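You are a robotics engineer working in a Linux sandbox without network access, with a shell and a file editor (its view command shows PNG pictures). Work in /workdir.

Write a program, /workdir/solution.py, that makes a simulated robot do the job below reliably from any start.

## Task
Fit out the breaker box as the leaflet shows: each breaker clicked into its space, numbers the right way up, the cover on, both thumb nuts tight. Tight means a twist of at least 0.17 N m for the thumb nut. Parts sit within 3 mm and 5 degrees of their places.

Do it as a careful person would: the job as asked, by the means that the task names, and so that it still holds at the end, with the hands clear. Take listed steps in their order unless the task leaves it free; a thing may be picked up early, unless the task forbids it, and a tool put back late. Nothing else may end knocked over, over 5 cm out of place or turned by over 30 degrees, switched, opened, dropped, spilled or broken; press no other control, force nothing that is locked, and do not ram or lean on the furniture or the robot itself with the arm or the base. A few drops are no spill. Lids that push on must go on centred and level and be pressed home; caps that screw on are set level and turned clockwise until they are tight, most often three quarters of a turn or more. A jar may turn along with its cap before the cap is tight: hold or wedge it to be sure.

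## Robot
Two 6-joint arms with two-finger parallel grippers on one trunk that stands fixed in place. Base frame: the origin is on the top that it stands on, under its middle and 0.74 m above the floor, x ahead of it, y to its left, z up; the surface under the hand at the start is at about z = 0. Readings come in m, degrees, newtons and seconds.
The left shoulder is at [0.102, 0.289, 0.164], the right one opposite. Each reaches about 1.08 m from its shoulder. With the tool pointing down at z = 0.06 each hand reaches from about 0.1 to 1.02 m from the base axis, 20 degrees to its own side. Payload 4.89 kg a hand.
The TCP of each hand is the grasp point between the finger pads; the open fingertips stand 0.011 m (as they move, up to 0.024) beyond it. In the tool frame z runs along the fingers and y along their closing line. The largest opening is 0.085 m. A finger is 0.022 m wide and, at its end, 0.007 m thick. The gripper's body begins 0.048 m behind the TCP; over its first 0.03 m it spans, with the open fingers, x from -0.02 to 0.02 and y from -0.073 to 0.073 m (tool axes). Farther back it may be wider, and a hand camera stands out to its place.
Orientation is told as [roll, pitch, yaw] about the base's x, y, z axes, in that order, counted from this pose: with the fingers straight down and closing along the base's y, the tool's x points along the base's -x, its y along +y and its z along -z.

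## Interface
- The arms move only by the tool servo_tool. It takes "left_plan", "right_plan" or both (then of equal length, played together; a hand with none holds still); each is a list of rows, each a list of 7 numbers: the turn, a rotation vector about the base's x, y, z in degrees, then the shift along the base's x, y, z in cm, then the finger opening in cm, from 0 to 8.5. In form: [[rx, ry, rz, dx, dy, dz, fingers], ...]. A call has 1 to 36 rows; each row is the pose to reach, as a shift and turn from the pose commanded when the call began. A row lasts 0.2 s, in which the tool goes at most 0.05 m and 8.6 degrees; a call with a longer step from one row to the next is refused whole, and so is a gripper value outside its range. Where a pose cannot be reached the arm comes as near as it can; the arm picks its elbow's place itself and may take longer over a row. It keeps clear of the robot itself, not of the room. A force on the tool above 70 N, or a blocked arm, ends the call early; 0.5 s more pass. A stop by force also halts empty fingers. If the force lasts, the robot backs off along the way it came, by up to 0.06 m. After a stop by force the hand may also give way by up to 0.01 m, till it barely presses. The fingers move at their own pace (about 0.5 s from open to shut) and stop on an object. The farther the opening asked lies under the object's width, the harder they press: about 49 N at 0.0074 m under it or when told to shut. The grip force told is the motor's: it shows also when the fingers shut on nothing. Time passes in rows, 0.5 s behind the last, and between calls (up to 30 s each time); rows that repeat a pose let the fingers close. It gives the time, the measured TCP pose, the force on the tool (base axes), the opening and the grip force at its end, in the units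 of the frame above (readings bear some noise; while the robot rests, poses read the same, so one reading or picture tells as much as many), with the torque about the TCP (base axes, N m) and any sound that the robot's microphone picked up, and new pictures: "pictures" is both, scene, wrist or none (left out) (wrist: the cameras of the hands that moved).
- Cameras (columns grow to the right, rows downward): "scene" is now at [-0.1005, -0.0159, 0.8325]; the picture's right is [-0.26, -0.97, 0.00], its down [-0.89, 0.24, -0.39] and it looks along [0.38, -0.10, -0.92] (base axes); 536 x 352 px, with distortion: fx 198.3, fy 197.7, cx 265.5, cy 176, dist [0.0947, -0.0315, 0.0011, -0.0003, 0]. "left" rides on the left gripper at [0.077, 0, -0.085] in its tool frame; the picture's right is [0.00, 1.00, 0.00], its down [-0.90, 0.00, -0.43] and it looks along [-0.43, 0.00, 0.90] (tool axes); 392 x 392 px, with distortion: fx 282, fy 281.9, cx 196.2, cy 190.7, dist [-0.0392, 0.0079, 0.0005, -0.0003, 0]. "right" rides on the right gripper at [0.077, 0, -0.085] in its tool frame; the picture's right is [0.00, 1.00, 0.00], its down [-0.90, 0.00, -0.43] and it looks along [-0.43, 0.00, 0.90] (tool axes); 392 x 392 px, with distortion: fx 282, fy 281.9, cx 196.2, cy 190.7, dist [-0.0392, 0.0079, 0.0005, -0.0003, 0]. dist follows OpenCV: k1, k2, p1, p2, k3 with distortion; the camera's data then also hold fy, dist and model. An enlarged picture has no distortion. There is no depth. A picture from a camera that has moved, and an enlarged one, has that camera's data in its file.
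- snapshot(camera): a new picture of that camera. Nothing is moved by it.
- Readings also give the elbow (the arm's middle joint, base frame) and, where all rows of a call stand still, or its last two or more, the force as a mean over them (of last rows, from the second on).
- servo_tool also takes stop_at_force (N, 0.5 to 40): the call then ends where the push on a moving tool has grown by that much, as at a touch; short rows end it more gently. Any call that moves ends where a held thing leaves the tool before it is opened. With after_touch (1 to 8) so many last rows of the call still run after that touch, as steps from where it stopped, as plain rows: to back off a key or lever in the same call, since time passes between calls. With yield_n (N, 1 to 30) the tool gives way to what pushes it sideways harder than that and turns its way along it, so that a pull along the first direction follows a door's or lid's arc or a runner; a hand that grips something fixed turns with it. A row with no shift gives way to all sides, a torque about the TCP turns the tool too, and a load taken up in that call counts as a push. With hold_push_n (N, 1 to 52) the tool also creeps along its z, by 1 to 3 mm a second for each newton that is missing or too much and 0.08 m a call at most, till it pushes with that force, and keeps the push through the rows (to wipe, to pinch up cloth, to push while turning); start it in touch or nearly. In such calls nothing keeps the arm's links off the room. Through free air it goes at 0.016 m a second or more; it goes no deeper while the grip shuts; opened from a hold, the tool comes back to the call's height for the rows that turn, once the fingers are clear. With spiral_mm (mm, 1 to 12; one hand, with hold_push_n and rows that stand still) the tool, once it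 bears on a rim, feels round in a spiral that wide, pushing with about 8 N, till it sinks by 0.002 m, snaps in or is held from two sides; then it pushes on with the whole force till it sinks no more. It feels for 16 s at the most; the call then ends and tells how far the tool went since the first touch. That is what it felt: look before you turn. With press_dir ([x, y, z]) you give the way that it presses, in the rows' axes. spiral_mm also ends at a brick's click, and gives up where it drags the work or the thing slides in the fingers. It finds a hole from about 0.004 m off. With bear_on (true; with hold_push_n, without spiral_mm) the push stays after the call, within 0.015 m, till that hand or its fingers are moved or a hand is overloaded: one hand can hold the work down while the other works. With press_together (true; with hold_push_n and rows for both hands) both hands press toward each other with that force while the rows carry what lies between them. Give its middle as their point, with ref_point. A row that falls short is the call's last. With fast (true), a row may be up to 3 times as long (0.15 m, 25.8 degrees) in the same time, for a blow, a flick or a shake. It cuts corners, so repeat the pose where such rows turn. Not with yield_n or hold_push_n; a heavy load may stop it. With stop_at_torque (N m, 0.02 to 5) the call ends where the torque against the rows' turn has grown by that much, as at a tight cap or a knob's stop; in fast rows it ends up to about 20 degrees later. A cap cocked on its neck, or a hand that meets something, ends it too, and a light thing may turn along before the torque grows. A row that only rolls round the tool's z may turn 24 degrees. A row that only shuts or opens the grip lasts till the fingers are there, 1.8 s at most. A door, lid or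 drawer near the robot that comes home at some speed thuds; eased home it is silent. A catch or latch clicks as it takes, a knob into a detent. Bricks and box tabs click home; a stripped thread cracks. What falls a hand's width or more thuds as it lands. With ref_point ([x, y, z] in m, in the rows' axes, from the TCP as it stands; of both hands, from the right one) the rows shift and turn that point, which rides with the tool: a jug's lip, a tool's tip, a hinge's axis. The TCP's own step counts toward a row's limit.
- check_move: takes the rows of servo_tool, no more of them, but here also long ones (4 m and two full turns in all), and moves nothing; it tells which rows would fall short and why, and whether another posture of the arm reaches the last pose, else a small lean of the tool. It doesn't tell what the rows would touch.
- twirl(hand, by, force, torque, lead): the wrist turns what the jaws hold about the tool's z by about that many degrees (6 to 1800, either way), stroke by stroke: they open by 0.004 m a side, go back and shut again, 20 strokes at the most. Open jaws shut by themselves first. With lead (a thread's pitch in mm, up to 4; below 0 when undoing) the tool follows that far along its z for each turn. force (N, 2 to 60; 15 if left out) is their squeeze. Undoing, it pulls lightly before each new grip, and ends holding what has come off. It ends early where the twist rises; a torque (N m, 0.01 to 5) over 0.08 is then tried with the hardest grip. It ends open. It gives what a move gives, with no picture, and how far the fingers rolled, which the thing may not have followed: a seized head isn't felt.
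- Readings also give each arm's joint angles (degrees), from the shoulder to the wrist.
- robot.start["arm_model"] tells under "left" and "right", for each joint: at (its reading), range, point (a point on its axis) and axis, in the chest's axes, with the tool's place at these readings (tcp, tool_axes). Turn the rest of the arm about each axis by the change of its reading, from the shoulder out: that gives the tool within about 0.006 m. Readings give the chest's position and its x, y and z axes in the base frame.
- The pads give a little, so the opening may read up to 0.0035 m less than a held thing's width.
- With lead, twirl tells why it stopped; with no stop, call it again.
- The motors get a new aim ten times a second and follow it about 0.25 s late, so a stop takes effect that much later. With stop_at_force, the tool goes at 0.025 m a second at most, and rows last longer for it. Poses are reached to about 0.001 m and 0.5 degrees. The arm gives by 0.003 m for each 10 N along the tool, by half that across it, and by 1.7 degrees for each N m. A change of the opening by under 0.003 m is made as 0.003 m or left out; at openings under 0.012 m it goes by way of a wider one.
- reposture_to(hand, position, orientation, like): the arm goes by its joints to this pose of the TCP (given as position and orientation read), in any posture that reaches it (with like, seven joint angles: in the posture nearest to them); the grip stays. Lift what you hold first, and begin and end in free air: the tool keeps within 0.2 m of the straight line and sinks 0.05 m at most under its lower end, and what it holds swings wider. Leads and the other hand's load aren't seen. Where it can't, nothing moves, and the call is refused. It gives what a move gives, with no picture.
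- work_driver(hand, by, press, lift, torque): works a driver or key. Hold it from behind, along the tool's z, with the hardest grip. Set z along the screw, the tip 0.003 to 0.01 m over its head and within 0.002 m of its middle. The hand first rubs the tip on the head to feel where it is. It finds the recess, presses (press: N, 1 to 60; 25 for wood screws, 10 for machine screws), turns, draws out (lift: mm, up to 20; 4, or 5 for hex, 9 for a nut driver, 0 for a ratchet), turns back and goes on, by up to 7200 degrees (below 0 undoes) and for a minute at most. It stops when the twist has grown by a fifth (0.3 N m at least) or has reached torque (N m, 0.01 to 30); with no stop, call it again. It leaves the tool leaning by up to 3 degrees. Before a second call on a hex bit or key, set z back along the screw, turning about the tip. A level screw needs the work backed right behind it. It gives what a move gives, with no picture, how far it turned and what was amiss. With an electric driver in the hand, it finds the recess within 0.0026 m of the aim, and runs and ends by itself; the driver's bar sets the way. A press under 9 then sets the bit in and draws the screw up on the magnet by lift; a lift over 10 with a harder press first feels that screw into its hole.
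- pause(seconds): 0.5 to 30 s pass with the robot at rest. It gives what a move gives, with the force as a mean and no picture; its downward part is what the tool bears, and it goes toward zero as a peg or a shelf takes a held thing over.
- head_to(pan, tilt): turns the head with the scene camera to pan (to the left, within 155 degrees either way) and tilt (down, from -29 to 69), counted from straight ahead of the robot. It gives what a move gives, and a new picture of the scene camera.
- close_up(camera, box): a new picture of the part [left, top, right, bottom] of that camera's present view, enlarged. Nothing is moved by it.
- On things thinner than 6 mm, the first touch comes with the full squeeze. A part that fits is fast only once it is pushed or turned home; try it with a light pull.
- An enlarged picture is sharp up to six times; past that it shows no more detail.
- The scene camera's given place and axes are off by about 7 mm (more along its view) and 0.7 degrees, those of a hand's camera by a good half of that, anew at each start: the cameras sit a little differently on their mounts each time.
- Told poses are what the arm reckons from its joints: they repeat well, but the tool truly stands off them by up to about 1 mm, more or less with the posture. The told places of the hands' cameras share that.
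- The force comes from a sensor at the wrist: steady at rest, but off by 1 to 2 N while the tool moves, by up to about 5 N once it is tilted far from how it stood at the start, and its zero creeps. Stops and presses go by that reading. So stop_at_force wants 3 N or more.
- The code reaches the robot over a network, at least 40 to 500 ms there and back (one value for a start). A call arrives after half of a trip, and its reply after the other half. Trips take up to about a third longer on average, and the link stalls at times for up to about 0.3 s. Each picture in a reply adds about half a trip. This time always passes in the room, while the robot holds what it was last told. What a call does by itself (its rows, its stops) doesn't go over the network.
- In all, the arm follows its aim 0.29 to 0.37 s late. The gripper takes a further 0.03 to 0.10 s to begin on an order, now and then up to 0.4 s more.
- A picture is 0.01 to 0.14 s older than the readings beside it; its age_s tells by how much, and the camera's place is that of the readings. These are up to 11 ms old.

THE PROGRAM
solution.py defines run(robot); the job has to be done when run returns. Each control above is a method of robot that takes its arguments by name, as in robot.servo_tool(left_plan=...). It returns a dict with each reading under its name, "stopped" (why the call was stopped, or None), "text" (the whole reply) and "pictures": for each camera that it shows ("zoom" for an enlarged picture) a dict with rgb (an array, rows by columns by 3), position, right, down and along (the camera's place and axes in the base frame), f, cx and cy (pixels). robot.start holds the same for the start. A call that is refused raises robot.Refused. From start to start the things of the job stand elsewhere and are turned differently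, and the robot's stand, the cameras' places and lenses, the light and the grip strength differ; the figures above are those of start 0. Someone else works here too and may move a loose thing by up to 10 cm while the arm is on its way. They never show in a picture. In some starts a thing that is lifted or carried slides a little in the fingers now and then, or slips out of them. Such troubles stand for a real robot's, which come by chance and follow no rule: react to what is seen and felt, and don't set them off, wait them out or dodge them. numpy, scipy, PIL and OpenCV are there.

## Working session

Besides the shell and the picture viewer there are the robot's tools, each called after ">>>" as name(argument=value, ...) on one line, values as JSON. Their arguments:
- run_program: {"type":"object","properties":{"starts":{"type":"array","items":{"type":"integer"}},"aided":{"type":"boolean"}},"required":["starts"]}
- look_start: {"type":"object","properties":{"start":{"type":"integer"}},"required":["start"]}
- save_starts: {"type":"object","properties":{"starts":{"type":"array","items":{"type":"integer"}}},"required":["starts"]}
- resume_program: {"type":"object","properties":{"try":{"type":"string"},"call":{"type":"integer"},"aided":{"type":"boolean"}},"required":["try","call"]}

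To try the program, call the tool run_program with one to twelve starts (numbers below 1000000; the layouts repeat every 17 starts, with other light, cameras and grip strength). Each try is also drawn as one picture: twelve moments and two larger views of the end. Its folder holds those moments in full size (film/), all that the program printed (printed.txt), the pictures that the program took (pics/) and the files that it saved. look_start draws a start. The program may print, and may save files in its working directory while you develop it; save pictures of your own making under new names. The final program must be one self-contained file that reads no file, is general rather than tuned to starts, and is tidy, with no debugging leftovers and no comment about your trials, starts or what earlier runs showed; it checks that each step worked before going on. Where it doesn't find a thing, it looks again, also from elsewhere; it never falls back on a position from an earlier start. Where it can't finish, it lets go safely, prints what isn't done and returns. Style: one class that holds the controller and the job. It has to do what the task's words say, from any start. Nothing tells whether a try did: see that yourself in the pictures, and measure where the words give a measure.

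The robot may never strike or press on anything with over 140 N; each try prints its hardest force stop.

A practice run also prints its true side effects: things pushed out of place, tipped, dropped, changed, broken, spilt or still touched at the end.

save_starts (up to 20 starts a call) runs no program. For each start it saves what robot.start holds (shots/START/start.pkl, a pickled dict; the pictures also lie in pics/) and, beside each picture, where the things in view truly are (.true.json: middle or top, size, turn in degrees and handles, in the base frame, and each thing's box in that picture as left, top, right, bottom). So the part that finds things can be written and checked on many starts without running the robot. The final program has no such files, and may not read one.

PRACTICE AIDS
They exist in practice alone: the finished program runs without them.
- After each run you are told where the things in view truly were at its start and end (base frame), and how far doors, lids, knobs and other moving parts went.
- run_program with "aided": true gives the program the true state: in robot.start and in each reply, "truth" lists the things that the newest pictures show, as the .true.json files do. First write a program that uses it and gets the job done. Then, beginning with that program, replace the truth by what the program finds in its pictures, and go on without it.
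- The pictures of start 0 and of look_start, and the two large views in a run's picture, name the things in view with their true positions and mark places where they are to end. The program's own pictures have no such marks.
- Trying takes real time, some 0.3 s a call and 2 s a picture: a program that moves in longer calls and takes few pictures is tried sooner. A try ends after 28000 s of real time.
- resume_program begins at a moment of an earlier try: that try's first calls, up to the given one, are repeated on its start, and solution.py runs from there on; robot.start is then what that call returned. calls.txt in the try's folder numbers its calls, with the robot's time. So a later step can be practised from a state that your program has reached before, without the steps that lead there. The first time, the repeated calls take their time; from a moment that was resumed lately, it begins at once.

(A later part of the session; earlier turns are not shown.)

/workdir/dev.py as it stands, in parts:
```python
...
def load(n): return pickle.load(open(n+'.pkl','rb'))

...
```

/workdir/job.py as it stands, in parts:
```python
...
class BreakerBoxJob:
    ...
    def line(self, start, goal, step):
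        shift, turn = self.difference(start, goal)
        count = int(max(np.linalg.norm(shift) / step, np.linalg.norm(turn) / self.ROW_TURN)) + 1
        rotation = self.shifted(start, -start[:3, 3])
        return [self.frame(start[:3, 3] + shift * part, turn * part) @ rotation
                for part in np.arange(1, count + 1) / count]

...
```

>>> run_program(starts=[17,18,19,21,22,23,24,25,26,27,28,29], aided=true)

```text
start 17: the program ran to its end; ended at 45 s after 18 calls; force stops 0; side effects: none; picture: runs/017_start17/film.png
truly, at the start (base frame, m): breaker box middle [0.256, -0.09, 0.034], turned -87.0 degrees; slotted steel cover middle [0.298, -0.455, 0.036], turned -95.0 degrees; ground-fault breaker middle [0.156, 0.144, 0.044], turned -93.0 degrees; single breaker middle [0.343, 0.349, 0.017], turned 55.0 degrees; double breaker middle [0.156, 0.287, 0.034], turned 166.0 degrees; ground-fault breaker middle [0.285, 0.269, 0.021], turned 39.0 degrees; single breaker middle [0.341, 0.132, 0.018], turned -3.0 degrees; single breaker middle [0.132, 0.212, 0.021], turned 140.0 degrees; ground-fault breaker middle [0.269, 0.189, 0.044], turned -93.0 degrees; thumb nut middle [0.122, -0.283, 0.008], turned 161.0 degrees; leaflet middle [0.51, -0.1, 0.133], turned -90.0 degrees
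truly, at the end (base frame, m): breaker box middle [0.256, -0.09, 0.034], turned -87.0 degrees; slotted steel cover middle [0.298, -0.455, 0.036], turned -95.0 degrees; ground-fault breaker middle [0.156, 0.144, 0.044], turned -93.0 degrees; single breaker middle [0.343, 0.349, 0.017], turned 55.0 degrees; double breaker middle [0.156, 0.287, 0.034], turned 166.0 degrees; ground-fault breaker middle [0.285, 0.269, 0.021], turned 39.0 degrees; single breaker middle [0.341, 0.132, 0.018], turned -3.0 degrees; single breaker middle [0.132, 0.212, 0.021], turned 140.0 degrees; ground-fault breaker middle [0.269, 0.189, 0.044], turned -93.0 degrees; thumb nut middle [0.122, -0.283, 0.008], turned 161.0 degrees; thumb nut middle [0.013, -0.298, 0.008], turned 171.0 degrees; cover board middle [0.269, -0.453, 0.012], turned -95.0 degrees
Stopped, as the right arm stopped on its way: out of reach. Not done: the double breaker in space 3, the ground-fault breaker in space 1, the ground-fault breaker in space 4, the ground-fault breaker in space 7, the single breaker in space 2, the single breaker in space 5, the single breaker in space 6, the cover, the upper nut, the lower nut.

start 18: the program ran to its end; ended at 1210 s after 418 calls; force stops 0; side effects: none; picture: runs/017_start18/film.png
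truly, at the start (base frame, m): breaker box middle [0.262, -0.005, 0.034], turned 38.0 degrees; slotted steel cover middle [0.334, -0.343, 0.036], turned -85.0 degrees; ground-fault breaker middle [0.199, 0.206, 0.021], turned -108.0 degrees; ground-fault breaker middle [0.366, 0.389, 0.021], turned 84.0 degrees; single breaker middle [0.34, 0.224, 0.044], turned -90.0 degrees; single breaker middle [0.207, 0.291, 0.021], turned 120.0 degrees; ground-fault breaker middle [0.427, 0.296, 0.017], turned 0.0 degrees; thumb nut middle [0.022, -0.204, 0.008], turned 52.0 degrees; thumb nut middle [0.2, -0.424, 0.017], turned 146.0 degrees; leaflet middle [0.56, 0.0, 0.133], turned -90.0 degrees
truly, at the end (base frame, m): breaker box middle [0.262, -0.003, 0.034], turned 37.0 degrees; slotted steel cover middle [0.262, -0.003, 0.07], turned 36.0 degrees; ground-fault breaker middle [0.334, 0.05, 0.046], turned 37.0 degrees; single breaker middle [0.293, 0.02, 0.046], turned 37.0 degrees; double breaker middle [0.242, -0.018, 0.046], turned 37.0 degrees; ground-fault breaker middle [0.273, 0.005, 0.046], turned 37.0 degrees; single breaker middle [0.211, -0.041, 0.046], turned 36.0 degrees; single breaker middle [0.313, 0.035, 0.046], turned 37.0 degrees; ground-fault breaker middle [0.191, -0.056, 0.046], turned 37.0 degrees; thumb nut middle [0.222, 0.052, 0.067], turned 68.0 degrees; thumb nut middle [0.303, -0.057, 0.067], turned -175.0 degrees

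start 19: the program ran to its end; ended at 232 s after 103 calls; force stops 0; side effects: none; picture: runs/017_start19/film.png
truly, at the start (base frame, m): breaker box middle [0.278, -0.056, 0.034], turned -153.0 degrees; slotted steel cover middle [0.342, -0.345, 0.036], turned -92.0 degrees; ground-fault breaker middle [0.23, 0.18, 0.044], turned -90.0 degrees; single breaker middle [0.413, 0.404, 0.012], turned -73.0 degrees; double breaker middle [0.255, 0.348, 0.034], turned 90.0 degrees; ground-fault breaker middle [0.362, 0.281, 0.021], turned -72.0 degrees; single breaker middle [0.316, 0.138, 0.019], turned -90.0 degrees; single breaker middle [0.24, 0.255, 0.021], turned 106.0 degrees; ground-fault breaker middle [0.34, 0.231, 0.044], turned -90.0 degrees; thumb nut middle [0.15, -0.249, 0.008], turned 6.0 degrees; thumb nut middle [0.198, -0.41, 0.017], turned 160.0 degrees; leaflet middle [0.546, 0.0, 0.133], turned -90.0 degrees; cover board middle [0.312, -0.344, 0.012], turned -92.0 degrees
truly, at the end (base frame, m): breaker box middle [0.278, -0.056, 0.034], turned -153.0 degrees; slotted steel cover middle [0.342, -0.345, 0.036], turned -92.0 degrees; ground-fault breaker middle [0.23, 0.18, 0.044], turned -90.0 degrees; single breaker middle [0.413, 0.404, 0.012], turned -73.0 degrees; double breaker middle [0.255, 0.348, 0.034], turned 90.0 degrees; ground-fault breaker middle [0.362, 0.281, 0.021], turned -72.0 degrees; single breaker middle [0.316, 0.138, 0.019], turned -90.0 degrees; single breaker middle [0.24, 0.255, 0.021], turned 106.0 degrees; ground-fault breaker middle [0.34, 0.231, 0.044], turned -90.0 degrees; thumb nut middle [0.15, -0.249, 0.008], turned 6.0 degrees; thumb nut middle [0.198, -0.41, 0.017], turned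 160.0 degrees; breaker board middle [0.285, 0.26, 0.005], turned -90.0 degrees; leaflet middle [0.546, 0.0, 0.133], turned -90.0 degrees
[47 134s] a finger met something on its way to the double
[56 150s] a finger met something on its way to the double
[65 164s] a finger met something on its way to the double
[74 180s] a finger met something on its way to the double
[83 196s] a finger met something on its way to the double
[92 214s] a finger met something on its way to the double
[101 229s] a finger met something on its way to the double
Stopped, as a finger met something on its way to the double. Not done: the double breaker in space 3, the ground-fault breaker in space 1, the ground-fault breaker in space 4, the ground-fault breaker in space 7, the single breaker in space 2, the single breaker in space 5, the single breaker in space 6, the cover, the upper nut, the lower nut.

start 21: the program ran to its end; ended at 1323 s after 456 calls; force stops 0; side effects: none; picture: runs/017_start21/film.png
truly, at the start (base frame, m): breaker box middle [0.294, -0.018, 0.034], turned -17.0 degrees; slotted steel cover middle [0.35, -0.355, 0.036], turned -94.0 degrees; ground-fault breaker middle [0.262, 0.184, 0.021], turned 44.0 degrees; single breaker middle [0.426, 0.385, 0.016], turned 35.0 degrees; double breaker middle [0.223, 0.352, 0.034], turned 101.0 degrees; ground-fault breaker middle [0.412, 0.291, 0.018], turned 0.0 degrees; single breaker middle [0.34, 0.174, 0.044], turned -90.0 degrees; single breaker middle [0.23, 0.242, 0.044], turned -90.0 degrees; ground-fault breaker middle [0.417, 0.214, 0.018], turned 0.0 degrees; thumb nut middle [0.153, -0.281, 0.008], turned 57.0 degrees; thumb nut middle [0.197, -0.304, 0.011], turned 21.0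 degrees; leaflet middle [0.56, -0.05, 0.133], turned -90.0 degrees
truly, at the end (base frame, m): breaker box middle [0.295, -0.036, 0.034], turned -19.0 degrees; slotted steel cover middle [0.294, -0.036, 0.07], turned -19.0 degrees; ground-fault breaker middle [0.379, -0.065, 0.046], turned -19.0 degrees; single breaker middle [0.355, -0.056, 0.046], turned -19.0 degrees; double breaker middle [0.271, -0.027, 0.046], turned -19.0 degrees; ground-fault breaker middle [0.211, -0.007, 0.046], turned -19.0 degrees; single breaker middle [0.235, -0.015, 0.046], turned -19.0 degrees; single breaker middle [0.331, -0.048, 0.046], turned -19.0 degrees; ground-fault breaker middle [0.307, -0.04, 0.046], turned -19.0 degrees; thumb nut middle [0.317, 0.029, 0.067], turned 83.0 degrees; thumb nut middle [0.273, -0.1, 0.067], turned -13.0 degrees
[62 188s] the right arm has no free way
[64 191s] the right arm has no free way

start 22: the program ran to its end; ended at 213 s after 88 calls; force stops 0; side effects: none; picture: runs/017_start22/film.png
truly, at the start (base frame, m): breaker box middle [0.306, -0.058, 0.034], turned -122.0 degrees; slotted steel cover middle [0.335, -0.382, 0.036], turned -80.0 degrees; ground-fault breaker middle [0.219, 0.157, 0.021], turned -96.0 degrees; single breaker middle [0.342, 0.373, 0.018], turned 84.0 degrees; double breaker middle [0.184, 0.348, 0.034], turned 157.0 degrees; ground-fault breaker middle [0.331, 0.277, 0.044], turned -96.0 degrees; single breaker middle [0.343, 0.149, 0.021], turned -110.0 degrees; single breaker middle [0.216, 0.243, 0.044], turned -96.0 degrees; ground-fault breaker middle [0.324, 0.22, 0.044], turned -96.0 degrees; thumb nut middle [0.197, -0.31, 0.017], turned -129.0 degrees; thumb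 nut middle [0.09, -0.221, 0.008], turned -146.0 degrees; leaflet middle [0.56, -0.05, 0.133], turned -90.0 degrees; breaker board middle [0.273, 0.255, 0.005], turned -96.0 degrees
truly, at the end (base frame, m): breaker box middle [0.306, -0.058, 0.034], turned -122.0 degrees; slotted steel cover middle [0.335, -0.382, 0.036], turned -80.0 degrees; ground-fault breaker middle [0.219, 0.157, 0.021], turned -96.0 degrees; single breaker middle [0.342, 0.373, 0.018], turned 84.0 degrees; double breaker middle [0.184, 0.349, 0.034], turned 142.0 degrees; ground-fault breaker middle [0.331, 0.277, 0.044], turned -96.0 degrees; single breaker middle [0.343, 0.149, 0.021], turned -111.0 degrees; single breaker middle [0.216, 0.243, 0.044], turned -96.0 degrees; ground-fault breaker middle [0.324, 0.22, 0.044], turned -96.0 degrees; thumb nut middle [0.197, -0.31, 0.017], turned -129.0 degrees; thumb nut middle [0.09, -0.221, 0.008], turned -146.0 degrees; breaker board middle [0.273, 0.255, 0.005], turned -96.0 degrees
[48 147s] the left arm stopped on its way: out of reach
[61 171s] the double is stuck
[66 180s] the left arm stopped on its way: out of reach
[71 188s] the left arm stopped on its way: out of reach
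[76 195s] the left arm stopped on its way: out of reach
[81 203s] the left arm stopped on its way: out of reach
[86 210s] the left arm stopped on its way: out of reach
Stopped, as the left arm stopped on its way: out of reach. Not done: the double breaker in space 3, the ground-fault breaker in space 1, the ground-fault breaker in space 4, the ground-fault breaker in space 7, the single breaker in space 2, the single breaker in space 5, the single breaker in space 6, the cover, the upper nut, the lower nut.

start 23: the program ran to its end; ended at 1233 s after 454 calls; force stops 0; side effects: none; picture: runs/017_start23/film.png
truly, at the start (base frame, m): breaker box middle [0.287, -0.083, 0.034], turned -9.0 degrees; slotted steel cover middle [0.332, -0.356, 0.036], turned -87.0 degrees; ground-fault breaker middle [0.249, 0.133, 0.017], turned -90.0 degrees; single breaker middle [0.347, 0.394, 0.017], turned 90.0 degrees; double breaker middle [0.205, 0.339, 0.034], turned 134.0 degrees; ground-fault breaker middle [0.426, 0.31, 0.012], turned -39.0 degrees; single breaker middle [0.423, 0.17, 0.013], turned -1.0 degrees; single breaker middle [0.202, 0.256, 0.021], turned -180.0 degrees; ground-fault breaker middle [0.374, 0.219, 0.021], turned 90.0 degrees; thumb nut middle [0.106, -0.271, 0.008], turned 89.0 degrees; leaflet middle [0.56, -0.05, 0.133], turned -90.0 degrees; breaker board middle [0.285, 0.26, 0.005], turned -90.0 degrees; cover board middle [0.303, -0.358, 0.012], turned -87.0 degrees
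truly, at the end (base frame, m): breaker box middle [0.287, -0.083, 0.034], turned -9.0 degrees; slotted steel cover middle [0.286, -0.084, 0.07], turned -9.0 degrees; ground-fault breaker middle [0.299, -0.085, 0.046], turned -9.0 degrees; single breaker middle [0.324, -0.09, 0.046], turned -9.0 degrees; double breaker middle [0.262, -0.079, 0.046], turned -9.0 degrees; ground-fault breaker middle [0.199, -0.069, 0.046], turned -10.0 degrees; single breaker middle [0.224, -0.073, 0.046], turned -9.0 degrees; single breaker middle [0.349, -0.094, 0.046], turned -9.0 degrees; ground-fault breaker middle [0.374, -0.098, 0.046], turned -9.0 degrees; thumb nut middle [0.042, -0.299, 0.008], turned 34.0 degrees; thumb nut middle [0.298, -0.016, 0.067], turned 96.0 degrees; cover board middle [0.303, -0.358, 0.012], turned -87.0 degrees
[410 1158s] the left arm stopped on its way: out of reach
[417 1170s] the left arm stopped on its way: out of reach
[424 1182s] the left arm stopped on its way: out of reach
[431 1194s] the left arm stopped on its way: out of reach
[438 1206s] the left arm stopped on its way: out of reach
[445 1217s] the left arm stopped on its way: out of reach
[452 1230s] the left arm stopped on its way: out of reach
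Stopped, as the left arm stopped on its way: out of reach. Not done: the lower nut.

start 24: the program ran to its end; ended at 1123 s after 410 calls; force stops 0; side effects: none; picture: runs/017_start24/film.png
truly, at the start (base frame, m): breaker box middle [0.266, -0.07, 0.034], turned 31.0 degrees; slotted steel cover middle [0.348, -0.375, 0.036], turned -90.0 degrees; ground-fault breaker middle [0.244, 0.146, 0.018], turned -92.0 degrees; single breaker middle [0.354, 0.375, 0.021], turned 84.0 degrees; ground-fault breaker middle [0.329, 0.303, 0.044], turned -88.0 degrees; single breaker middle [0.351, 0.174, 0.021], turned -44.0 degrees; single breaker middle [0.224, 0.264, 0.021], turned -2.0 degrees; ground-fault breaker middle [0.332, 0.245, 0.044], turned -88.0 degrees; thumb nut middle [0.159, -0.256, 0.008], turned -131.0 degrees; thumb nut middle [0.097, -0.281, 0.008], turned 133.0 degrees; leaflet middle [0.551, 0.014, 0.133], turned -90.0 degrees; breaker board middle [0.275, 0.272, 0.005], turned -88.0 degrees
truly, at the end (base frame, m): breaker box middle [0.26, -0.073, 0.034], turned 31.0 degrees; slotted steel cover middle [0.261, -0.072, 0.07], turned 31.0 degrees; ground-fault breaker middle [0.337, -0.027, 0.046], turned 31.0 degrees; single breaker middle [0.315, -0.04, 0.046], turned 31.0 degrees; double breaker middle [0.239, -0.086, 0.046], turned 31.0 degrees; ground-fault breaker middle [0.271, -0.066, 0.046], turned 31.0 degrees; single breaker middle [0.293, -0.053, 0.046], turned 31.0 degrees; single breaker middle [0.206, -0.105, 0.046], turned 31.0 degrees; ground-fault breaker middle [0.184, -0.118, 0.046], turned 31.0 degrees; thumb nut middle [0.225, -0.014, 0.067], turned -119.0 degrees; thumb nut middle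 [0.295, -0.131, 0.067], turned 120.0 degrees
[316 626s] the box isn't in sight

start 25: the program ran to its end; ended at 301 s after 118 calls; force stops 0; side effects: none; picture: runs/017_start25/film.png
truly, at the start (base frame, m): breaker box middle [0.248, -0.122, 0.034], turned 113.0 degrees; slotted steel cover middle [0.285, -0.431, 0.036], turned -101.0 degrees; ground-fault breaker middle [0.154, 0.107, 0.044], turned -92.0 degrees; single breaker middle [0.229, 0.305, 0.019], turned 88.0 degrees; ground-fault breaker middle [0.268, 0.211, 0.044], turned -92.0 degrees; single breaker middle [0.329, 0.088, 0.019], turned -2.0 degrees; single breaker middle [0.156, 0.169, 0.044], turned -92.0 degrees; ground-fault breaker middle [0.259, 0.14, 0.021], turned -174.0 degrees; thumb nut middle [0.176, -0.356, 0.017], turned -17.0 degrees; leaflet middle [0.51, -0.1, 0.133], turned -90.0 degrees; cover board middle [0.256, -0.425, 0.012], turned -101.0 degrees
truly, at the end (base frame, m): breaker box middle [0.248, -0.122, 0.034], turned 113.0 degrees; slotted steel cover middle [0.285, -0.431, 0.036], turned -101.0 degrees; ground-fault breaker middle [0.154, 0.107, 0.044], turned -92.0 degrees; single breaker middle [0.229, 0.305, 0.019], turned 88.0 degrees; double breaker middle [0.104, 0.289, 0.033], turned 178.0 degrees; ground-fault breaker middle [0.268, 0.211, 0.044], turned -92.0 degrees; single breaker middle [0.329, 0.088, 0.019], turned -2.0 degrees; single breaker middle [0.156, 0.169, 0.044], turned -92.0 degrees; ground-fault breaker middle [0.259, 0.14, 0.021], turned -168.0 degrees; thumb nut middle [0.09, -0.306, 0.008], turned 116.0 degrees; thumb nut middle [0.176, -0.356, 0.017], turned -17.0 degrees; breaker board middle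 [0.212, 0.185, 0.005], turned -92.0 degrees
[54 157s] the double has slipped out
[71 206s] a finger met something on its way to the double
[80 224s] a finger met something on its way to the double
[89 242s] a finger met something on its way to the double
[98 261s] a finger met something on its way to the double
[107 280s] a finger met something on its way to the double
[116 298s] a finger met something on its way to the double
Stopped, as a finger met something on its way to the double. Not done: the double breaker in space 3, the ground-fault breaker in space 1, the ground-fault breaker in space 4, the ground-fault breaker in space 7, the single breaker in space 2, the single breaker in space 5, the single breaker in space 6, the cover, the upper nut, the lower nut.

start 26: the program ran to its end; ended at 792 s after 385 calls; force stops 0; side effects: none; picture: runs/017_start26/film.png
truly, at the start (base frame, m): breaker box middle [0.278, -0.032, 0.034], turned -26.0 degrees; slotted steel cover middle [0.325, -0.404, 0.036], turned -93.0 degrees; ground-fault breaker middle [0.244, 0.197, 0.044], turned -85.0 degrees; single breaker middle [0.372, 0.372, 0.021], turned 43.0 degrees; double breaker middle [0.228, 0.338, 0.034], turned 63.0 degrees; ground-fault breaker middle [0.344, 0.315, 0.044], turned -85.0 degrees; single breaker middle [0.432, 0.251, 0.016], turned 5.0 degrees; single breaker middle [0.238, 0.258, 0.044], turned -85.0 degrees; ground-fault breaker middle [0.349, 0.257, 0.044], turned -85.0 degrees; thumb nut middle [0.186, -0.293, 0.017], turned -32.0 degrees; thumb nut middle [0.076, -0.291, 0.008], turned -39.0 degrees; leaflet middle [0.554, -0.073, 0.133], turned -91.0 degrees; breaker board middle [0.292, 0.281,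 0.005], turned -85.0 degrees
truly, at the end (base frame, m): breaker box middle [0.278, -0.032, 0.034], turned -26.0 degrees; slotted steel cover middle [0.277, -0.032, 0.07], turned -26.0 degrees; single breaker middle [0.335, -0.06, 0.046], turned -26.0 degrees; double breaker middle [0.255, -0.021, 0.046], turned -26.0 degrees; ground-fault breaker middle [0.198, 0.007, 0.046], turned -26.0 degrees; single breaker middle [0.312, -0.048, 0.046], turned -26.0 degrees; single breaker middle [0.221, -0.004, 0.046], turned -26.0 degrees; ground-fault breaker middle [0.29, -0.037, 0.046], turned -26.0 degrees; thumb nut middle [0.196, -0.306, 0.017], turned -16.0 degrees; thumb nut middle [0.076, -0.291, 0.008], turned -39.0 degrees; cover board middle [0.295, -0.402, 0.012], turned -93.0 degrees
[172 371s] the single has slipped out
[194 419s] the left arm stopped on its way: stopped in row 5 (left hand): the held thing left the tool; the commanded pose is now the measured one
[315 664s] a finger met something on its way to the nut
[329 684s] the left arm stopped on its way: stopped in row 6 (left hand): the held thing left the tool; the commanded pose is now the measured one
[349 747s] a finger met something on its way to the nut
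[358 758s] a finger met something on its way to the nut
[367 769s] a finger met something on its way to the nut
[374 779s] the left arm stopped on its way: out of reach
[383 790s] a finger met something on its way to the nut
Stopped, as a finger met something on its way to the nut. Not done: the upper nut, the lower nut.

start 27: the program ran to its end; ended at 1209 s after 419 calls; force stops 0; side effects: none; picture: runs/017_start27/film.png
truly, at the start (base frame, m): breaker box middle [0.291, -0.021, 0.034], turned -162.0 degrees; slotted steel cover middle [0.332, -0.284, 0.036], turned -91.0 degrees; ground-fault breaker middle [0.244, 0.175, 0.021], turned -142.0 degrees; single breaker middle [0.33, 0.396, 0.017], turned 90.0 degrees; double breaker middle [0.201, 0.32, 0.034], turned 165.0 degrees; ground-fault breaker middle [0.341, 0.263, 0.021], turned -85.0 degrees; single breaker middle [0.386, 0.166, 0.021], turned -53.0 degrees; single breaker middle [0.23, 0.242, 0.044], turned -90.0 degrees; ground-fault breaker middle [0.418, 0.243, 0.013], turned -3.0 degrees; thumb nut middle [0.114, -0.248, 0.008], turned 177.0 degrees; leaflet middle [0.56, -0.05, 0.133], turned -90.0 degrees; breaker board middle [0.285, 0.26, 0.005], turned -90.0 degrees; cover board middle [0.302, -0.283, 0.012], turned -91.0 degrees
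truly, at the end (base frame, m): breaker box middle [0.29, -0.021, 0.034], turned -162.0 degrees; slotted steel cover middle [0.332, -0.284, 0.036], turned -91.0 degrees; ground-fault breaker middle [0.205, -0.048, 0.046], turned -162.0 degrees; single breaker middle [0.466, 0.013, 0.035], turned 180.0 degrees; double breaker middle [0.314, -0.014, 0.046], turned -162.0 degrees; ground-fault breaker middle [0.375, 0.005, 0.046], turned -163.0 degrees; single breaker middle [0.254, -0.033, 0.046], turned -162.0 degrees; single breaker middle [0.351, -0.002, 0.046], turned -163.0 degrees; ground-fault breaker middle [0.278, -0.025, 0.046], turned -162.0 degrees; thumb nut middle [0.114, -0.248, 0.008], turned 177.0 degrees; thumb nut middle [0.051, -0.274, 0.008], turned 3.0 degrees
[136 360s] the right arm has no free way
[302 753s] the left arm stopped on its way: stopped in row 7 (left hand): the held thing left the tool; the commanded pose is now the measured one
[323 814s] the single has slipped out
[362 912s] the left arm stopped on its way: stopped in row 13 (left hand): the held thing left the tool; the commanded pose is now the measured one
[419 1208s] no single is to be seen
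Stopped, as no single is to be seen. Not done: the single breaker in space 6, the cover, the upper nut, the lower nut.

start 28: the program ran to its end; ended at 150 s after 56 calls; force stops 0; side effects: sub breaker2 is still touched; picture: runs/017_start28/film.png
truly, at the start (base frame, m): breaker box middle [0.272, -0.022, 0.034], turned -167.0 degrees; slotted steel cover middle [0.336, -0.356, 0.036], turned -103.0 degrees; ground-fault breaker middle [0.241, 0.187, 0.044], turned -93.0 degrees; single breaker middle [0.409, 0.39, 0.018], turned 87.0 degrees; double breaker middle [0.218, 0.392, 0.032], turned 107.0 degrees; ground-fault breaker middle [0.357, 0.29, 0.044], turned -93.0 degrees; single breaker middle [0.371, 0.164, 0.021], turned -83.0 degrees; single breaker middle [0.244, 0.249, 0.044], turned -93.0 degrees; ground-fault breaker middle [0.424, 0.217, 0.018], turned -3.0 degrees; thumb nut middle [0.007, -0.266, 0.008], turned -26.0 degrees; thumb nut middle [0.201, -0.395, 0.017], turned -163.0 degrees; leaflet middle [0.56, -0.05, 0.133], turned -90.0 degrees; breaker board middle [0.3, 0.264, 0.005], turned -93.0 degrees; cover board middle [0.307, -0.349, 0.012], turned -103.0 degrees
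truly, at the end (base frame, m): breaker box middle [0.272, -0.022, 0.034], turned -167.0 degrees; slotted steel cover middle [0.336, -0.356, 0.036], turned -103.0 degrees; ground-fault breaker middle [0.241, 0.187, 0.044], turned -93.0 degrees; single breaker middle [0.409, 0.39, 0.018], turned 87.0 degrees; double breaker middle [0.198, 0.367, 0.064], turned 108.0 degrees; ground-fault breaker middle [0.357, 0.29, 0.044], turned -93.0 degrees; single breaker middle [0.371, 0.164, 0.021], turned -82.0 degrees; single breaker middle [0.244, 0.249, 0.044], turned -93.0 degrees; ground-fault breaker middle [0.424, 0.217, 0.018], turned -3.0 degrees; thumb nut middle [0.007, -0.266, 0.008], turned -26.0 degrees; thumb nut middle [0.201, -0.395, 0.017], turned -163.0 degrees; breaker board middle [0.3, 0.264, 0.005], turned -93.0 degrees
[54 146s] the left arm stopped on its way: out of reach
Stopped, as the left arm stopped on its way: out of reach. Not done: the double breaker in space 3, the ground-fault breaker in space 1, the ground-fault breaker in space 4, the ground-fault breaker in space 7, the single breaker in space 2, the single breaker in space 5, the single breaker in space 6, the cover, the upper nut, the lower nut.

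start 29: the program ran to its end; ended at 10 s after 4 calls; force stops 1, the hardest at 70 N; side effects: none; picture: runs/017_start29/film.png
truly, at the start (base frame, m): breaker box middle [0.271, -0.056, 0.034], turned 162.0 degrees; slotted steel cover middle [0.324, -0.387, 0.036], turned -83.0 degrees; ground-fault breaker middle [0.239, 0.178, 0.044], turned -84.0 degrees; single breaker middle [0.288, 0.37, 0.021], turned 96.0 degrees; ground-fault breaker middle [0.337, 0.299, 0.044], turned -84.0 degrees; single breaker middle [0.334, 0.166, 0.021], turned -86.0 degrees; single breaker middle [0.233, 0.24, 0.044], turned -84.0 degrees; ground-fault breaker middle [0.343, 0.241, 0.044], turned -84.0 degrees; thumb nut middle [0.15, -0.231, 0.008], turned 57.0 degrees; thumb nut middle [0.044, -0.231, 0.008], turned -119.0 degrees; work light cord middle [0.819, -0.436, 0.052]; leaflet middle [0.544, -0.053, 0.133], turned -90.0 degrees; breaker board middle [0.286, 0.264, 0.005], turned -84.0 degrees
truly, at the end (base frame, m): breaker box middle [0.271, -0.056, 0.034], turned 162.0 degrees; slotted steel cover middle [0.324, -0.387, 0.036], turned -83.0 degrees; ground-fault breaker middle [0.239, 0.178, 0.044], turned -84.0 degrees; single breaker middle [0.288, 0.37, 0.021], turned 96.0 degrees; double breaker middle [0.151, 0.304, 0.03], turned -174.0 degrees; ground-fault breaker middle [0.337, 0.299, 0.044], turned -84.0 degrees; single breaker middle [0.334, 0.166, 0.021], turned -86.0 degrees; single breaker middle [0.233, 0.24, 0.044], turned -84.0 degrees; ground-fault breaker middle [0.343, 0.241, 0.044], turned -84.0 degrees; thumb nut middle [0.15, -0.231, 0.008], turned 57.0 degrees; thumb nut middle [0.044, -0.231, 0.008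], turned -119.0 degrees; leaflet middle [0.544, -0.053, 0.133], turned -90.0 degrees; work light cord middle [0.819, -0.436, 0.052]
Stopped, as the right arm has no free way. Not done: the double breaker in space 3, the ground-fault breaker in space 1, the ground-fault breaker in space 4, the ground-fault breaker in space 7, the single breaker in space 2, the single breaker in space 5, the single breaker in space 6, the cover, the upper nut, the lower nut.
```

```bash
cd /workdir; for s in 17 22 23 26 28 29; do echo "--- $s"; grep -m2 -B1 "out of reach\|70 N\|stopped in row.*force on the tool rose\|blocked" runs/017_start$s/log.txt | cut -c1-520; done; cat runs/017_start29/log.txt | cut -c1-600
```

```text
--- 17
[17 40s] calibrate right True 0.81/2276 [254.9, -90.6, 0.4] -86.81
      * [18 45s] servo_tool right p [274.2, -473.5, 248.4] F [0.8, -0.1, 0.1] T [0.02, 0.14, 0.01] open 85.1 ["right hand out of reach, approached as far as the arm can: row 13 (row 13: the arm would meet the robot's body; short by 0.003 m and 0.0 degrees)"]
--- 22
[47 141s] plan left double@[184.1, 347.8, 33.6] tilt 90 w76 lean 23 to [531.0, 327.0] lean 23 up -0 cpu 1.0
      * [48 147s] servo_tool left p [169.7, 329.1, 100.1] F [0.9, 0.2, -0.1] T [-0.01, 0.09, 0.06] open 85.3 ["left hand out of reach, approached as far as the arm can: row 16 (row 16: the arm would meet the robot's body; short by 0.001 m and 3.0 degrees)"]
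[48 147s] MISHAP the left arm stopped on its way: out of reach  v 20
--- 23
   load v49 0.95/140 change [0.1, -0.0, -0.2] [-0.1, 0.1, 0.1] vs ideal [0.4, -0.0, 0.3] [-0.2, -1.4, 0.1] open 75.9
      * [157 420s] servo_tool left p [75.1, 178.6, 38.1] F [-0.4, -0.3, -1.2] T [0.04, -0.07, 0.02] open 75.9 ["left hand out of reach, approached as far as the arm can: row 2 (row 2: the arm would meet the robot's body; short by 0.005 m and 0.0 degrees)"]
--
[409 1155s] plan left nut@[41.2, -298.5, 8.1] tilt 0 w25 lean 0 SEAT cpu 0.1
      * [410 1158s] servo_tool left p [31.2, -298.3, 83.0] F [0.1, 0.1, 0.1] T [-0.01, 0.02, -0.01] open 41.1 ['left hand out of reach, approached as far as the arm can: row 4 (row 4: the arm would meet the other arm; short by 0.011 m and 9.0 degrees)']
--- 26
[312 659s] plan left nut@[76.3, -291.4, 8.0] tilt 0 w25 lean 0 SEAT cpu 0.1
      * [315 664s] servo_tool left p [76.5, -291.4, 86.6] F [-0.2, -0.6, 0.3] T [0.1, -0.02, -0.01] open 41.2 ['left hand out of reach, approached as far as the arm can: row 1 (row 1: the arm would meet the other arm; short by 0.018 m and 0.0 degrees)']
--
[346 742s] plan left nut@[76.3, -291.5, 8.3] tilt 0 w25 lean 0 SEAT cpu 0.1
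      * [349 747s] servo_tool left p [76.2, -291.7, 86.6] F [0.2, 0.1, 0.2] T [0.0, 0.02, 0.01] open 40.8 ['left hand out of reach, approached as far as the arm can: row 1 (row 1: the arm would meet the other arm; short by 0.018 m and 0.0 degrees)']
--- 28
   load v22 0.91/64 change [-1.5, 0.2, 0.4] [0.0, -1.4, 0.0] vs ideal [-1.5, 0.2, 0.8] [0.0, -1.5, 0.0] open 76.0
      * [54 146s] servo_tool left p [197.4, 368.6, 60.0] F [-0.3, -0.5, -1.7] T [0.06, -0.07, -0.06] open 76.0 ["left hand out of reach, approached as far as the arm can: row 4 (row 4: the arm would meet the robot's body; short by 0.006 m and 4.0 degrees)"]
[54 146s] MISHAP the left arm stopped on its way: out of reach  v 22
--- 29
      * [2 3s] servo_tool right p [646.1, -284.1, 291.4] F [0.7, 0.6, 0.4] T [-0.08, 0.09, -0.01] open 85.1 ['stops so far: 1, the hardest at 70 N', 'stopped in row 2 (right hand): the force on the tool passed its limit at 70 N (the readings are from after the stop); the commanded pose is now the measured one']
      * [4 10s] servo_tool left p [-153.1, 666.3, 266.7] F [0.3, 0.0, -0.1] T [-0.03, 0.04, 0.02] open 85.1 ['stops so far: 1, the hardest at 70 N']
      * [2 3s] servo_tool right p [646.1, -284.1, 291.4] F [0.7, 0.6, 0.4] T [-0.08, 0.09, -0.01] open 85.1 ['stops so far: 1, the hardest at 70 N', 'stopped in row 2 (right hand): the force on the tool passed its limit at 70 N (the readings are from after the stop); the commanded pose is now the measured one']
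      * [4 10s] servo_tool left p [-153.1, 666.3, 266.7] F [0.3, 0.0, -0.1] T [-0.03, 0.04, 0.02] open 85.1 ['stops so far: 1, the hardest at 70 N']
[4 10s] END real 36
```

View /workdir/runs/017_start29/film.png

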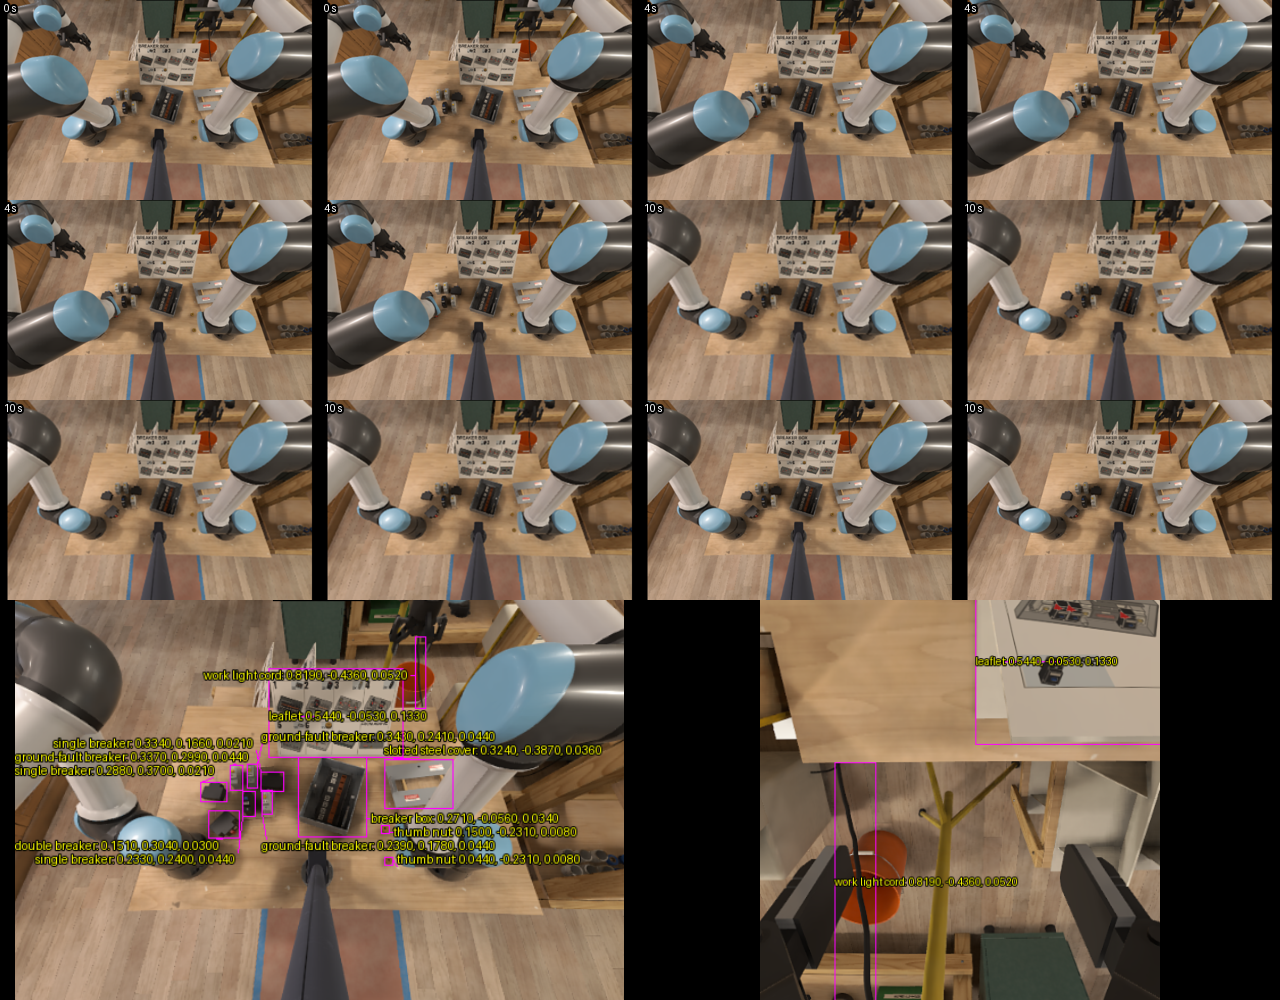

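```bash
cd /workdir && head -5 runs/017_start29/calls.txt; ls runs/017_start29/pics; python - <<'E'
import pickle,numpy as np
for s in range(17):
    S=pickle.load(open(f'shots/{s}/start.pkl','rb')); print(s,S['left_position'],S['right_position'],S['right_orientation'],S['right_wrist_force'],np.round(S['right_joint angles']))
E
grep -n "def draw_in" -A12 runs/010_start12/solution.py | head -30
```

```text
1 1.8 s servo_tool
2 3.1 s servo_tool
3 4.5 s head_to
4 9.8 s servo_tool
000_left.json
000_left.png
000_right.json
000_right.png
000_scene.json
000_scene.png
003_scene.json
003_scene.png
0 [0.5739, 0.444, 0.2529] [0.4665, -0.0893, 0.3514] [0.0, 0.0, 0.0] [-0.1, 0.2, 0.1] [24.  2.  0. 87. 89. 90. 24.]
1 [0.3348, 0.7347, 0.2552] [0.4743, 0.0234, 0.2582] [0.0, 0.0, 0.0] [0.0, 0.1, -0.3] [ 34.  15.   0.  86. 101.  90.  34.]
2 [0.4935, 0.3516, 0.2831] [0.5363, -0.1656, 0.2577] [0.0, 0.0, 0.0] [0.1, -0.1, 0.1] [ 14.   6.   0.  97. 103.  90.  14.]
3 [0.4815, 0.3996, 0.2723] [0.5134, -0.2819, 0.2719] [0.0, 0.0, 0.0] [0.0, -0.1, -0.2] [  0.  -4.   0. 105. 101.  90.   0.]
4 [0.5798, 0.489, 0.309] [0.5548, -0.0898, 0.3187] [0.0, -0.2, 0.0] [0.1, 0.0, -0.1] [21. 12.  0. 81. 93. 90. 21.]
5 [0.4551, 0.4552, 0.2858] [0.5552, -0.0791, 0.2953] [0.1, -0.2, 0.3] [-0.1, -0.1, 0.3] [22. 13.  0. 83. 96. 90. 21.]
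6 [0.4942, 0.3424, 0.259] [0.5571, -0.065, 0.2801] [0.0, 0.1, 0.0] [0.1, -0.1, 0.0] [23. 15.  0. 83. 98. 90. 23.]
7 [0.5748, 0.4714, 0.3139] [0.5597, -0.0473, 0.2473] [0.0, -0.1, 0.0] [-0.1, 0.0, 0.0] [ 24.  17.   0.  85. 102.  90.  24.]
8 [0.6474, 0.2522, 0.3081] [0.4192, -0.6068, 0.3083] [0.0, 0.0, 0.1] [-0.1, -0.2, 0.2] [-47. -15.   0. 108.  94.  90. -47.]
9 [0.6, 0.4942, 0.2548] [0.4746, 0.0117, 0.2987] [0.1, 0.0, 0.0] [-0.1, -0.1, 0.1] [33. 13.  0. 83. 96. 90. 33.]
10 [0.5523, 0.5275, 0.317] [0.5555, -0.0792, 0.3354] [0.0, 0.0, 0.0] [0.0, -0.2, 0.0] [22. 13.  0. 77. 90. 90. 22.]
11 [0.4779, 0.4387, 0.3318] [0.4301, -0.5263, 0.3474] [0.0, 0.1, 0.2] [0.1, 0.0, 0.2] [-36. -18.   0. 105.  87.  90. -36.]
12 [0.5472, 0.516, 0.3501] [0.5133, -0.2818, 0.2722] [0.0, 0.0, 0.0] [0.1, -0.1, 0.0] [  0.  -4.   0. 105. 101.  90.   0.]
13 [0.4979, 0.4759, 0.2906] [0.3867, 0.0334, 0.3473] [0.0, 0.0, 0.0] [0.0, 0.2, -0.1] [40.  7.  0. 83. 90. 90. 40.]
14 [0.2846, 0.7628, 0.3229] [0.3828, 0.0669, 0.3012] [0.0, 0.0, 0.0] [0.1, 0.0, 0.2] [43. 11.  0. 85. 96. 90. 43.]
15 [0.2872, 0.7616, 0.2777] [0.5136, -0.2815, 0.2724] [0.0, -0.1, 0.0] [0.3, -0.4, 0.3] [  1.  -4.   0. 105. 101.  90.   1.]
16 [0.5278, 0.3726, 0.2792] [0.5455, -0.1322, 0.2865] [0.0, -0.1, 0.0] [0.1, 0.4, -0.4] [17.  8.  0. 90. 98. 90. 17.]
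365:    def draw_in(self, arm):
366-        """Pulls a hand straight back toward its own base, over things that have not been seen yet."""
367-        out = (arm.aim[:3, 3] - arm.base) * [1, 1, 0]
368-        back = self.unit(out) * max(0.0, np.linalg.norm(out) - 0.33)
369-        self.slide(arm, self.shifted(arm.aim, -back + [0, 0, max(0.0, 0.29 - arm.aim[2, 3])]), step=0.04)
370-
371-    # ------------------------------------------------------------------ models of the parts (mm)
372-
373-    @staticmethod
374-    def rectangle(x0, x1, y0, y1):
375-        return [(x0, y0), (x1, y0), (x1, y1), (x0, y1)]
376-
377-    @staticmethod
```

>>> save_starts(starts=[29])

```text
shots/29: start.pkl, pics/000_scene.true.json, pics/000_right.true.json, pics/000_left.true.json
```

```bash
cd /workdir && python - <<'E'
import pickle,numpy as np,cv2
for s in (29,):
    S=pickle.load(open(f'shots/{s}/start.pkl','rb')); print(s,S['left_position'],S['right_position'],S['right_orientation'],S['right_wrist_force'],np.round(S['right_joint angles']),S['head pan, tilt'],S['right_elbow'])
    a=S['pictures']['scene']['rgb'][:,:,::-1]; b=pickle.load(open('shots/12/start.pkl','rb'))['pictures']['scene']['rgb'][:,:,::-1]
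    cv2.imwrite('tmp/a.png',np.hstack([cv2.resize(a[:200,200:500],None,fx=2.2,fy=2.2,interpolation=cv2.INTER_CUBIC),cv2.resize(b[:200,200:500],None,fx=2.2,fy=2.2,interpolation=cv2.INTER_CUBIC)]))
E
cat shots/29/pics/000_right.true.json | head -c 900
```

```text
29 [0.5016, 0.4698, 0.2917] [0.6532, -0.2818, 0.2912] [0.0, 0.0, 0.0] [0.1, -0.2, 0.1] [ 0. 14.  0. 82. 96. 90.  0.] [0.7, 63.3] [0.165, -0.412, 0.5759]
{"time_s": 0.0, "things": [{"name": "breaker box", "centre": [0.271, -0.056, 0.034], "size": [0.25, 0.17, 0.067], "yaw": 162.0, "tilt": 0, "foot_top_z": [0.0, 0.067]}, {"name": "slotted steel cover", "centre": [0.324, -0.387, 0.036], "size": [0.25, 0.17, 0.026], "yaw": -83.0, "tilt": 0, "foot_top_z": [0.023, 0.049]}, {"name": "ground-fault breaker", "centre": [0.239, 0.178, 0.044], "size": [0.025, 0.076, 0.069], "yaw": -84.0, "tilt": 0, "foot_top_z": [0.009, 0.078]}, {"name": "single breaker", "centre": [0.288, 0.37, 0.021], "size": [0.025, 0.076, 0.069], "yaw": 96.0, "tilt": 87, "foot_top_z": [0.0, 0.043]}, {"name": "ground-fault breaker", "centre": [0.337, 0.299, 0.044], "size": [0.025, 0.076, 0.069], "yaw": -84.0, "tilt": 0, "foot_top_z": [0.009, 0.078]}, {"name": "single breaker", "centre": [0.334, 0.166, 0.021], "size": [0.025, 0.076, 0.069], "yaw": -86.0, "tilt": 90, "foot_top_z": 
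```

View /workdir/tmp/a.png

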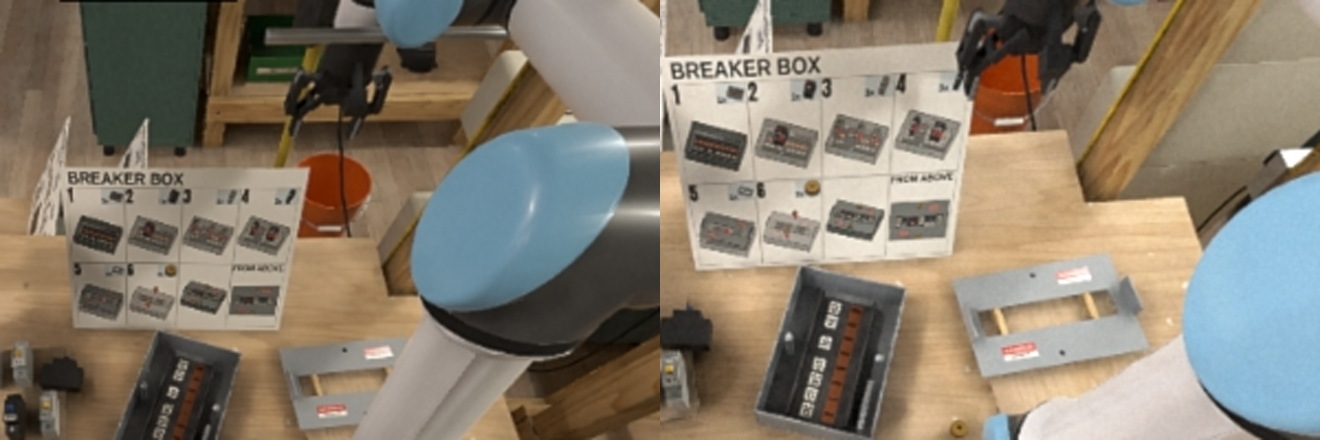

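>>> save_starts(starts=[1003,1004,1005,1006,1007,1008,1009,1010,1011,1012,1013,1014,1015,1016,1017,1018,1019,46,63,80])

```text
shots/1003: start.pkl, pics/000_scene.true.json, pics/000_right.true.json, pics/000_left.true.json
shots/1004: start.pkl, pics/000_scene.true.json, pics/000_right.true.json, pics/000_left.true.json
shots/1005: start.pkl, pics/000_scene.true.json, pics/000_right.true.json, pics/000_left.true.json
shots/1006: start.pkl, pics/000_scene.true.json, pics/000_right.true.json, pics/000_left.true.json
shots/1007: start.pkl, pics/000_scene.true.json, pics/000_right.true.json, pics/000_left.true.json
shots/1008: start.pkl, pics/000_scene.true.json, pics/000_right.true.json, pics/000_left.true.json
shots/1009: start.pkl, pics/000_scene.true.json, pics/000_right.true.json, pics/000_left.true.json
shots/1010: start.pkl, pics/000_scene.true.json, pics/000_right.true.json, pics/000_left.true.json
shots/1011: start.pkl, pics/000_scene.true.json, pics/000_right.true.json, pics/000_left.true.json
shots/1012: start.pkl, pics/000_scene.true.json, pics/000_right.true.json, pics/000_left.true.json
shots/1013: start.pkl, pics/000_scene.true.json, pics/000_right.true.json, pics/000_left.true.json
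shots/1014: start.pkl, pics/000_scene.true.json, pics/000_right.true.json, pics/000_left.true.json
shots/1015: start.pkl, pics/000_scene.true.json, pics/000_right.true.json, pics/000_left.true.json
shots/1016: start.pkl, pics/000_scene.true.json, pics/000_right.true.json, pics/000_left.true.json
shots/1017: start.pkl, pics/000_scene.true.json, pics/000_right.true.json, pics/000_left.true.json
shots/1018: start.pkl, pics/000_scene.true.json, pics/000_right.true.json, pics/000_left.true.json
shots/1019: start.pkl, pics/000_scene.true.json, pics/000_right.true.json, pics/000_left.true.json
shots/46: start.pkl, pics/000_scene.true.json, pics/000_right.true.json, pics/000_left.true.json
shots/63: start.pkl, pics/000_scene.true.json, pics/000_right.true.json, pics/000_left.true.json
shots/80: start.pkl, pics/000_scene.true.json, pics/000_right.true.json, pics/000_left.true.json
```

```bash
cd /workdir && python - <<'E'
import pickle,numpy as np,cv2,glob,os
ss=sorted(int(os.path.basename(d)) for d in glob.glob('shots/*') if os.path.basename(d).isdigit())
for s in sorted(ss,key=lambda s:(s%17,s)):
    if s<17: continue
    S=pickle.load(open(f'shots/{s}/start.pkl','rb')); print(s%17,s,np.round(S['left_position'],2),np.round(S['right_position'],2),np.round(S['right_orientation']),S['head pan, tilt'])
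E
```

```text
0 1003 [0.55 0.4  0.34] [ 0.54 -0.14  0.3 ] [0. 0. 0.] [-8.1, 66.9]
1 1004 [0.35 0.74 0.32] [ 0.56 -0.06  0.34] [0. 0. 0.] [-3.3, 68.1]
2 1005 [0.52 0.33 0.33] [ 0.54 -0.17  0.27] [0. 0. 0.] [-0.5, 65.4]
3 1006 [0.58 0.4  0.35] [ 0.51 -0.28  0.27] [0. 0. 0.] [-11.5, 62.4]
4 1007 [0.64 0.47 0.28] [ 0.56 -0.07  0.35] [0. 0. 0.] [-6.4, 63.6]
5 1008 [0.59 0.52 0.27] [ 0.47 -0.01  0.3 ] [ 0. -0.  0.] [0.2, 66.7]
6 1009 [0.63 0.4  0.32] [ 0.55 -0.11  0.34] [ 0. -0. -0.] [-0.6, 67.6]
7 1010 [0.57 0.43 0.32] [ 0.56 -0.01  0.33] [ 0. -0.  0.] [-1.6, 65.8]
8 1011 [0.62 0.23 0.32] [ 0.42 -0.61  0.32] [-0.  0.  0.] [-14.5, 68.5]
9 1012 [0.55 0.51 0.26] [ 0.56 -0.04  0.32] [0. 0. 0.] [-6.6, 66.0]
10 1013 [0.51 0.36 0.35] [ 0.55 -0.11  0.35] [0. 0. 0.] [3.7, 67.8]
11 1014 [0.58 0.39 0.28] [ 0.43 -0.52  0.31] [0. 0. 0.] [-3.2, 64.4]
12 29 [0.5  0.47 0.29] [ 0.65 -0.28  0.29] [0. 0. 0.] [0.7, 63.3]
12 46 [0.49 0.41 0.3 ] [ 0.65 -0.28  0.3 ] [0. 0. 0.] [-1.1, 68.3]
12 63 [0.57 0.54 0.31] [ 0.51 -0.28  0.27] [0. 0. 0.] [-7.4, 65.5]
12 80 [0.55 0.53 0.26] [ 0.51 -0.28  0.27] [0. 0. 0.] [-2.4, 61.1]
12 1015 [0.47 0.46 0.35] [ 0.51 -0.28  0.27] [ 0. -0.  0.] [-12.2, 65.9]
13 1016 [0.42 0.49 0.32] [0.39 0.02 0.35] [-0. -0.  0.] [10.8, 62.7]
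14 1017 [0.29 0.77 0.28] [0.47 0.03 0.27] [ 0. -0.  0.] [-2.2, 67.8]
15 1018 [0.29 0.77 0.29] [ 0.51 -0.28  0.27] [0. 0. 0.] [7.7, 64.4]
16 1019 [0.62 0.48 0.31] [ 0.55 -0.1   0.33] [0. 0. 0.] [0.8, 65.7]
```

```bash
cd /workdir && cat > tmp/e_bar.py <<'E'
import pickle,numpy as np,cv2,glob,os,sys
sys.path.insert(0,'/workdir/tmp')
ims=[]
for s in [1003,1004,1005,1006,1007,1008,1009,1010,1011,1012,1013,1014,29,46,1016,1017,1018,1019]:
    S=pickle.load(open(f'shots/{s}/start.pkl','rb')); P=S['pictures']['scene']
    xs=np.arange(0.80,0.40,-0.002); ys=np.arange(0.0,-0.5,-0.002)
    G=np.dstack([*np.meshgrid(xs,ys,indexing='ij'),np.full((len(xs),len(ys)),0.45)]).reshape(-1,3)
    Rm=np.array([P['right'],P['down'],P['along']]); L=(G-P['position'])@Rm.T
    u,_=cv2.projectPoints(L,np.zeros(3),np.zeros(3),np.array([[P['f'],0,P['cx']],[0,P['fy'],P['cy']],[0,0,1]]),np.array(P['dist']))
    im=cv2.remap(P['rgb'][:,:,::-1],u.reshape(len(xs),len(ys),2).astype(np.float32),None,cv2.INTER_CUBIC)
    for x in (0.5,0.6,0.7): cv2.line(im,(0,int((0.8-x)/0.002)),(12,int((0.8-x)/0.002)),(0,0,255))
    for y in (0.1,0.2,0.3,0.4): cv2.line(im,(int(y/0.002),190),(int(y/0.002),200),(0,0,255))
    cv2.putText(im,'%d/%d'%(s%17,s),(2,12),0,0.45,(0,255,0)); ims.append(im[:200,:250])
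cv2.imwrite('tmp/a.png',np.vstack([np.hstack(ims[i:i+6]) for i in range(0,18,6)]))
E
python tmp/e_bar.py
```

```text
(no output)
```

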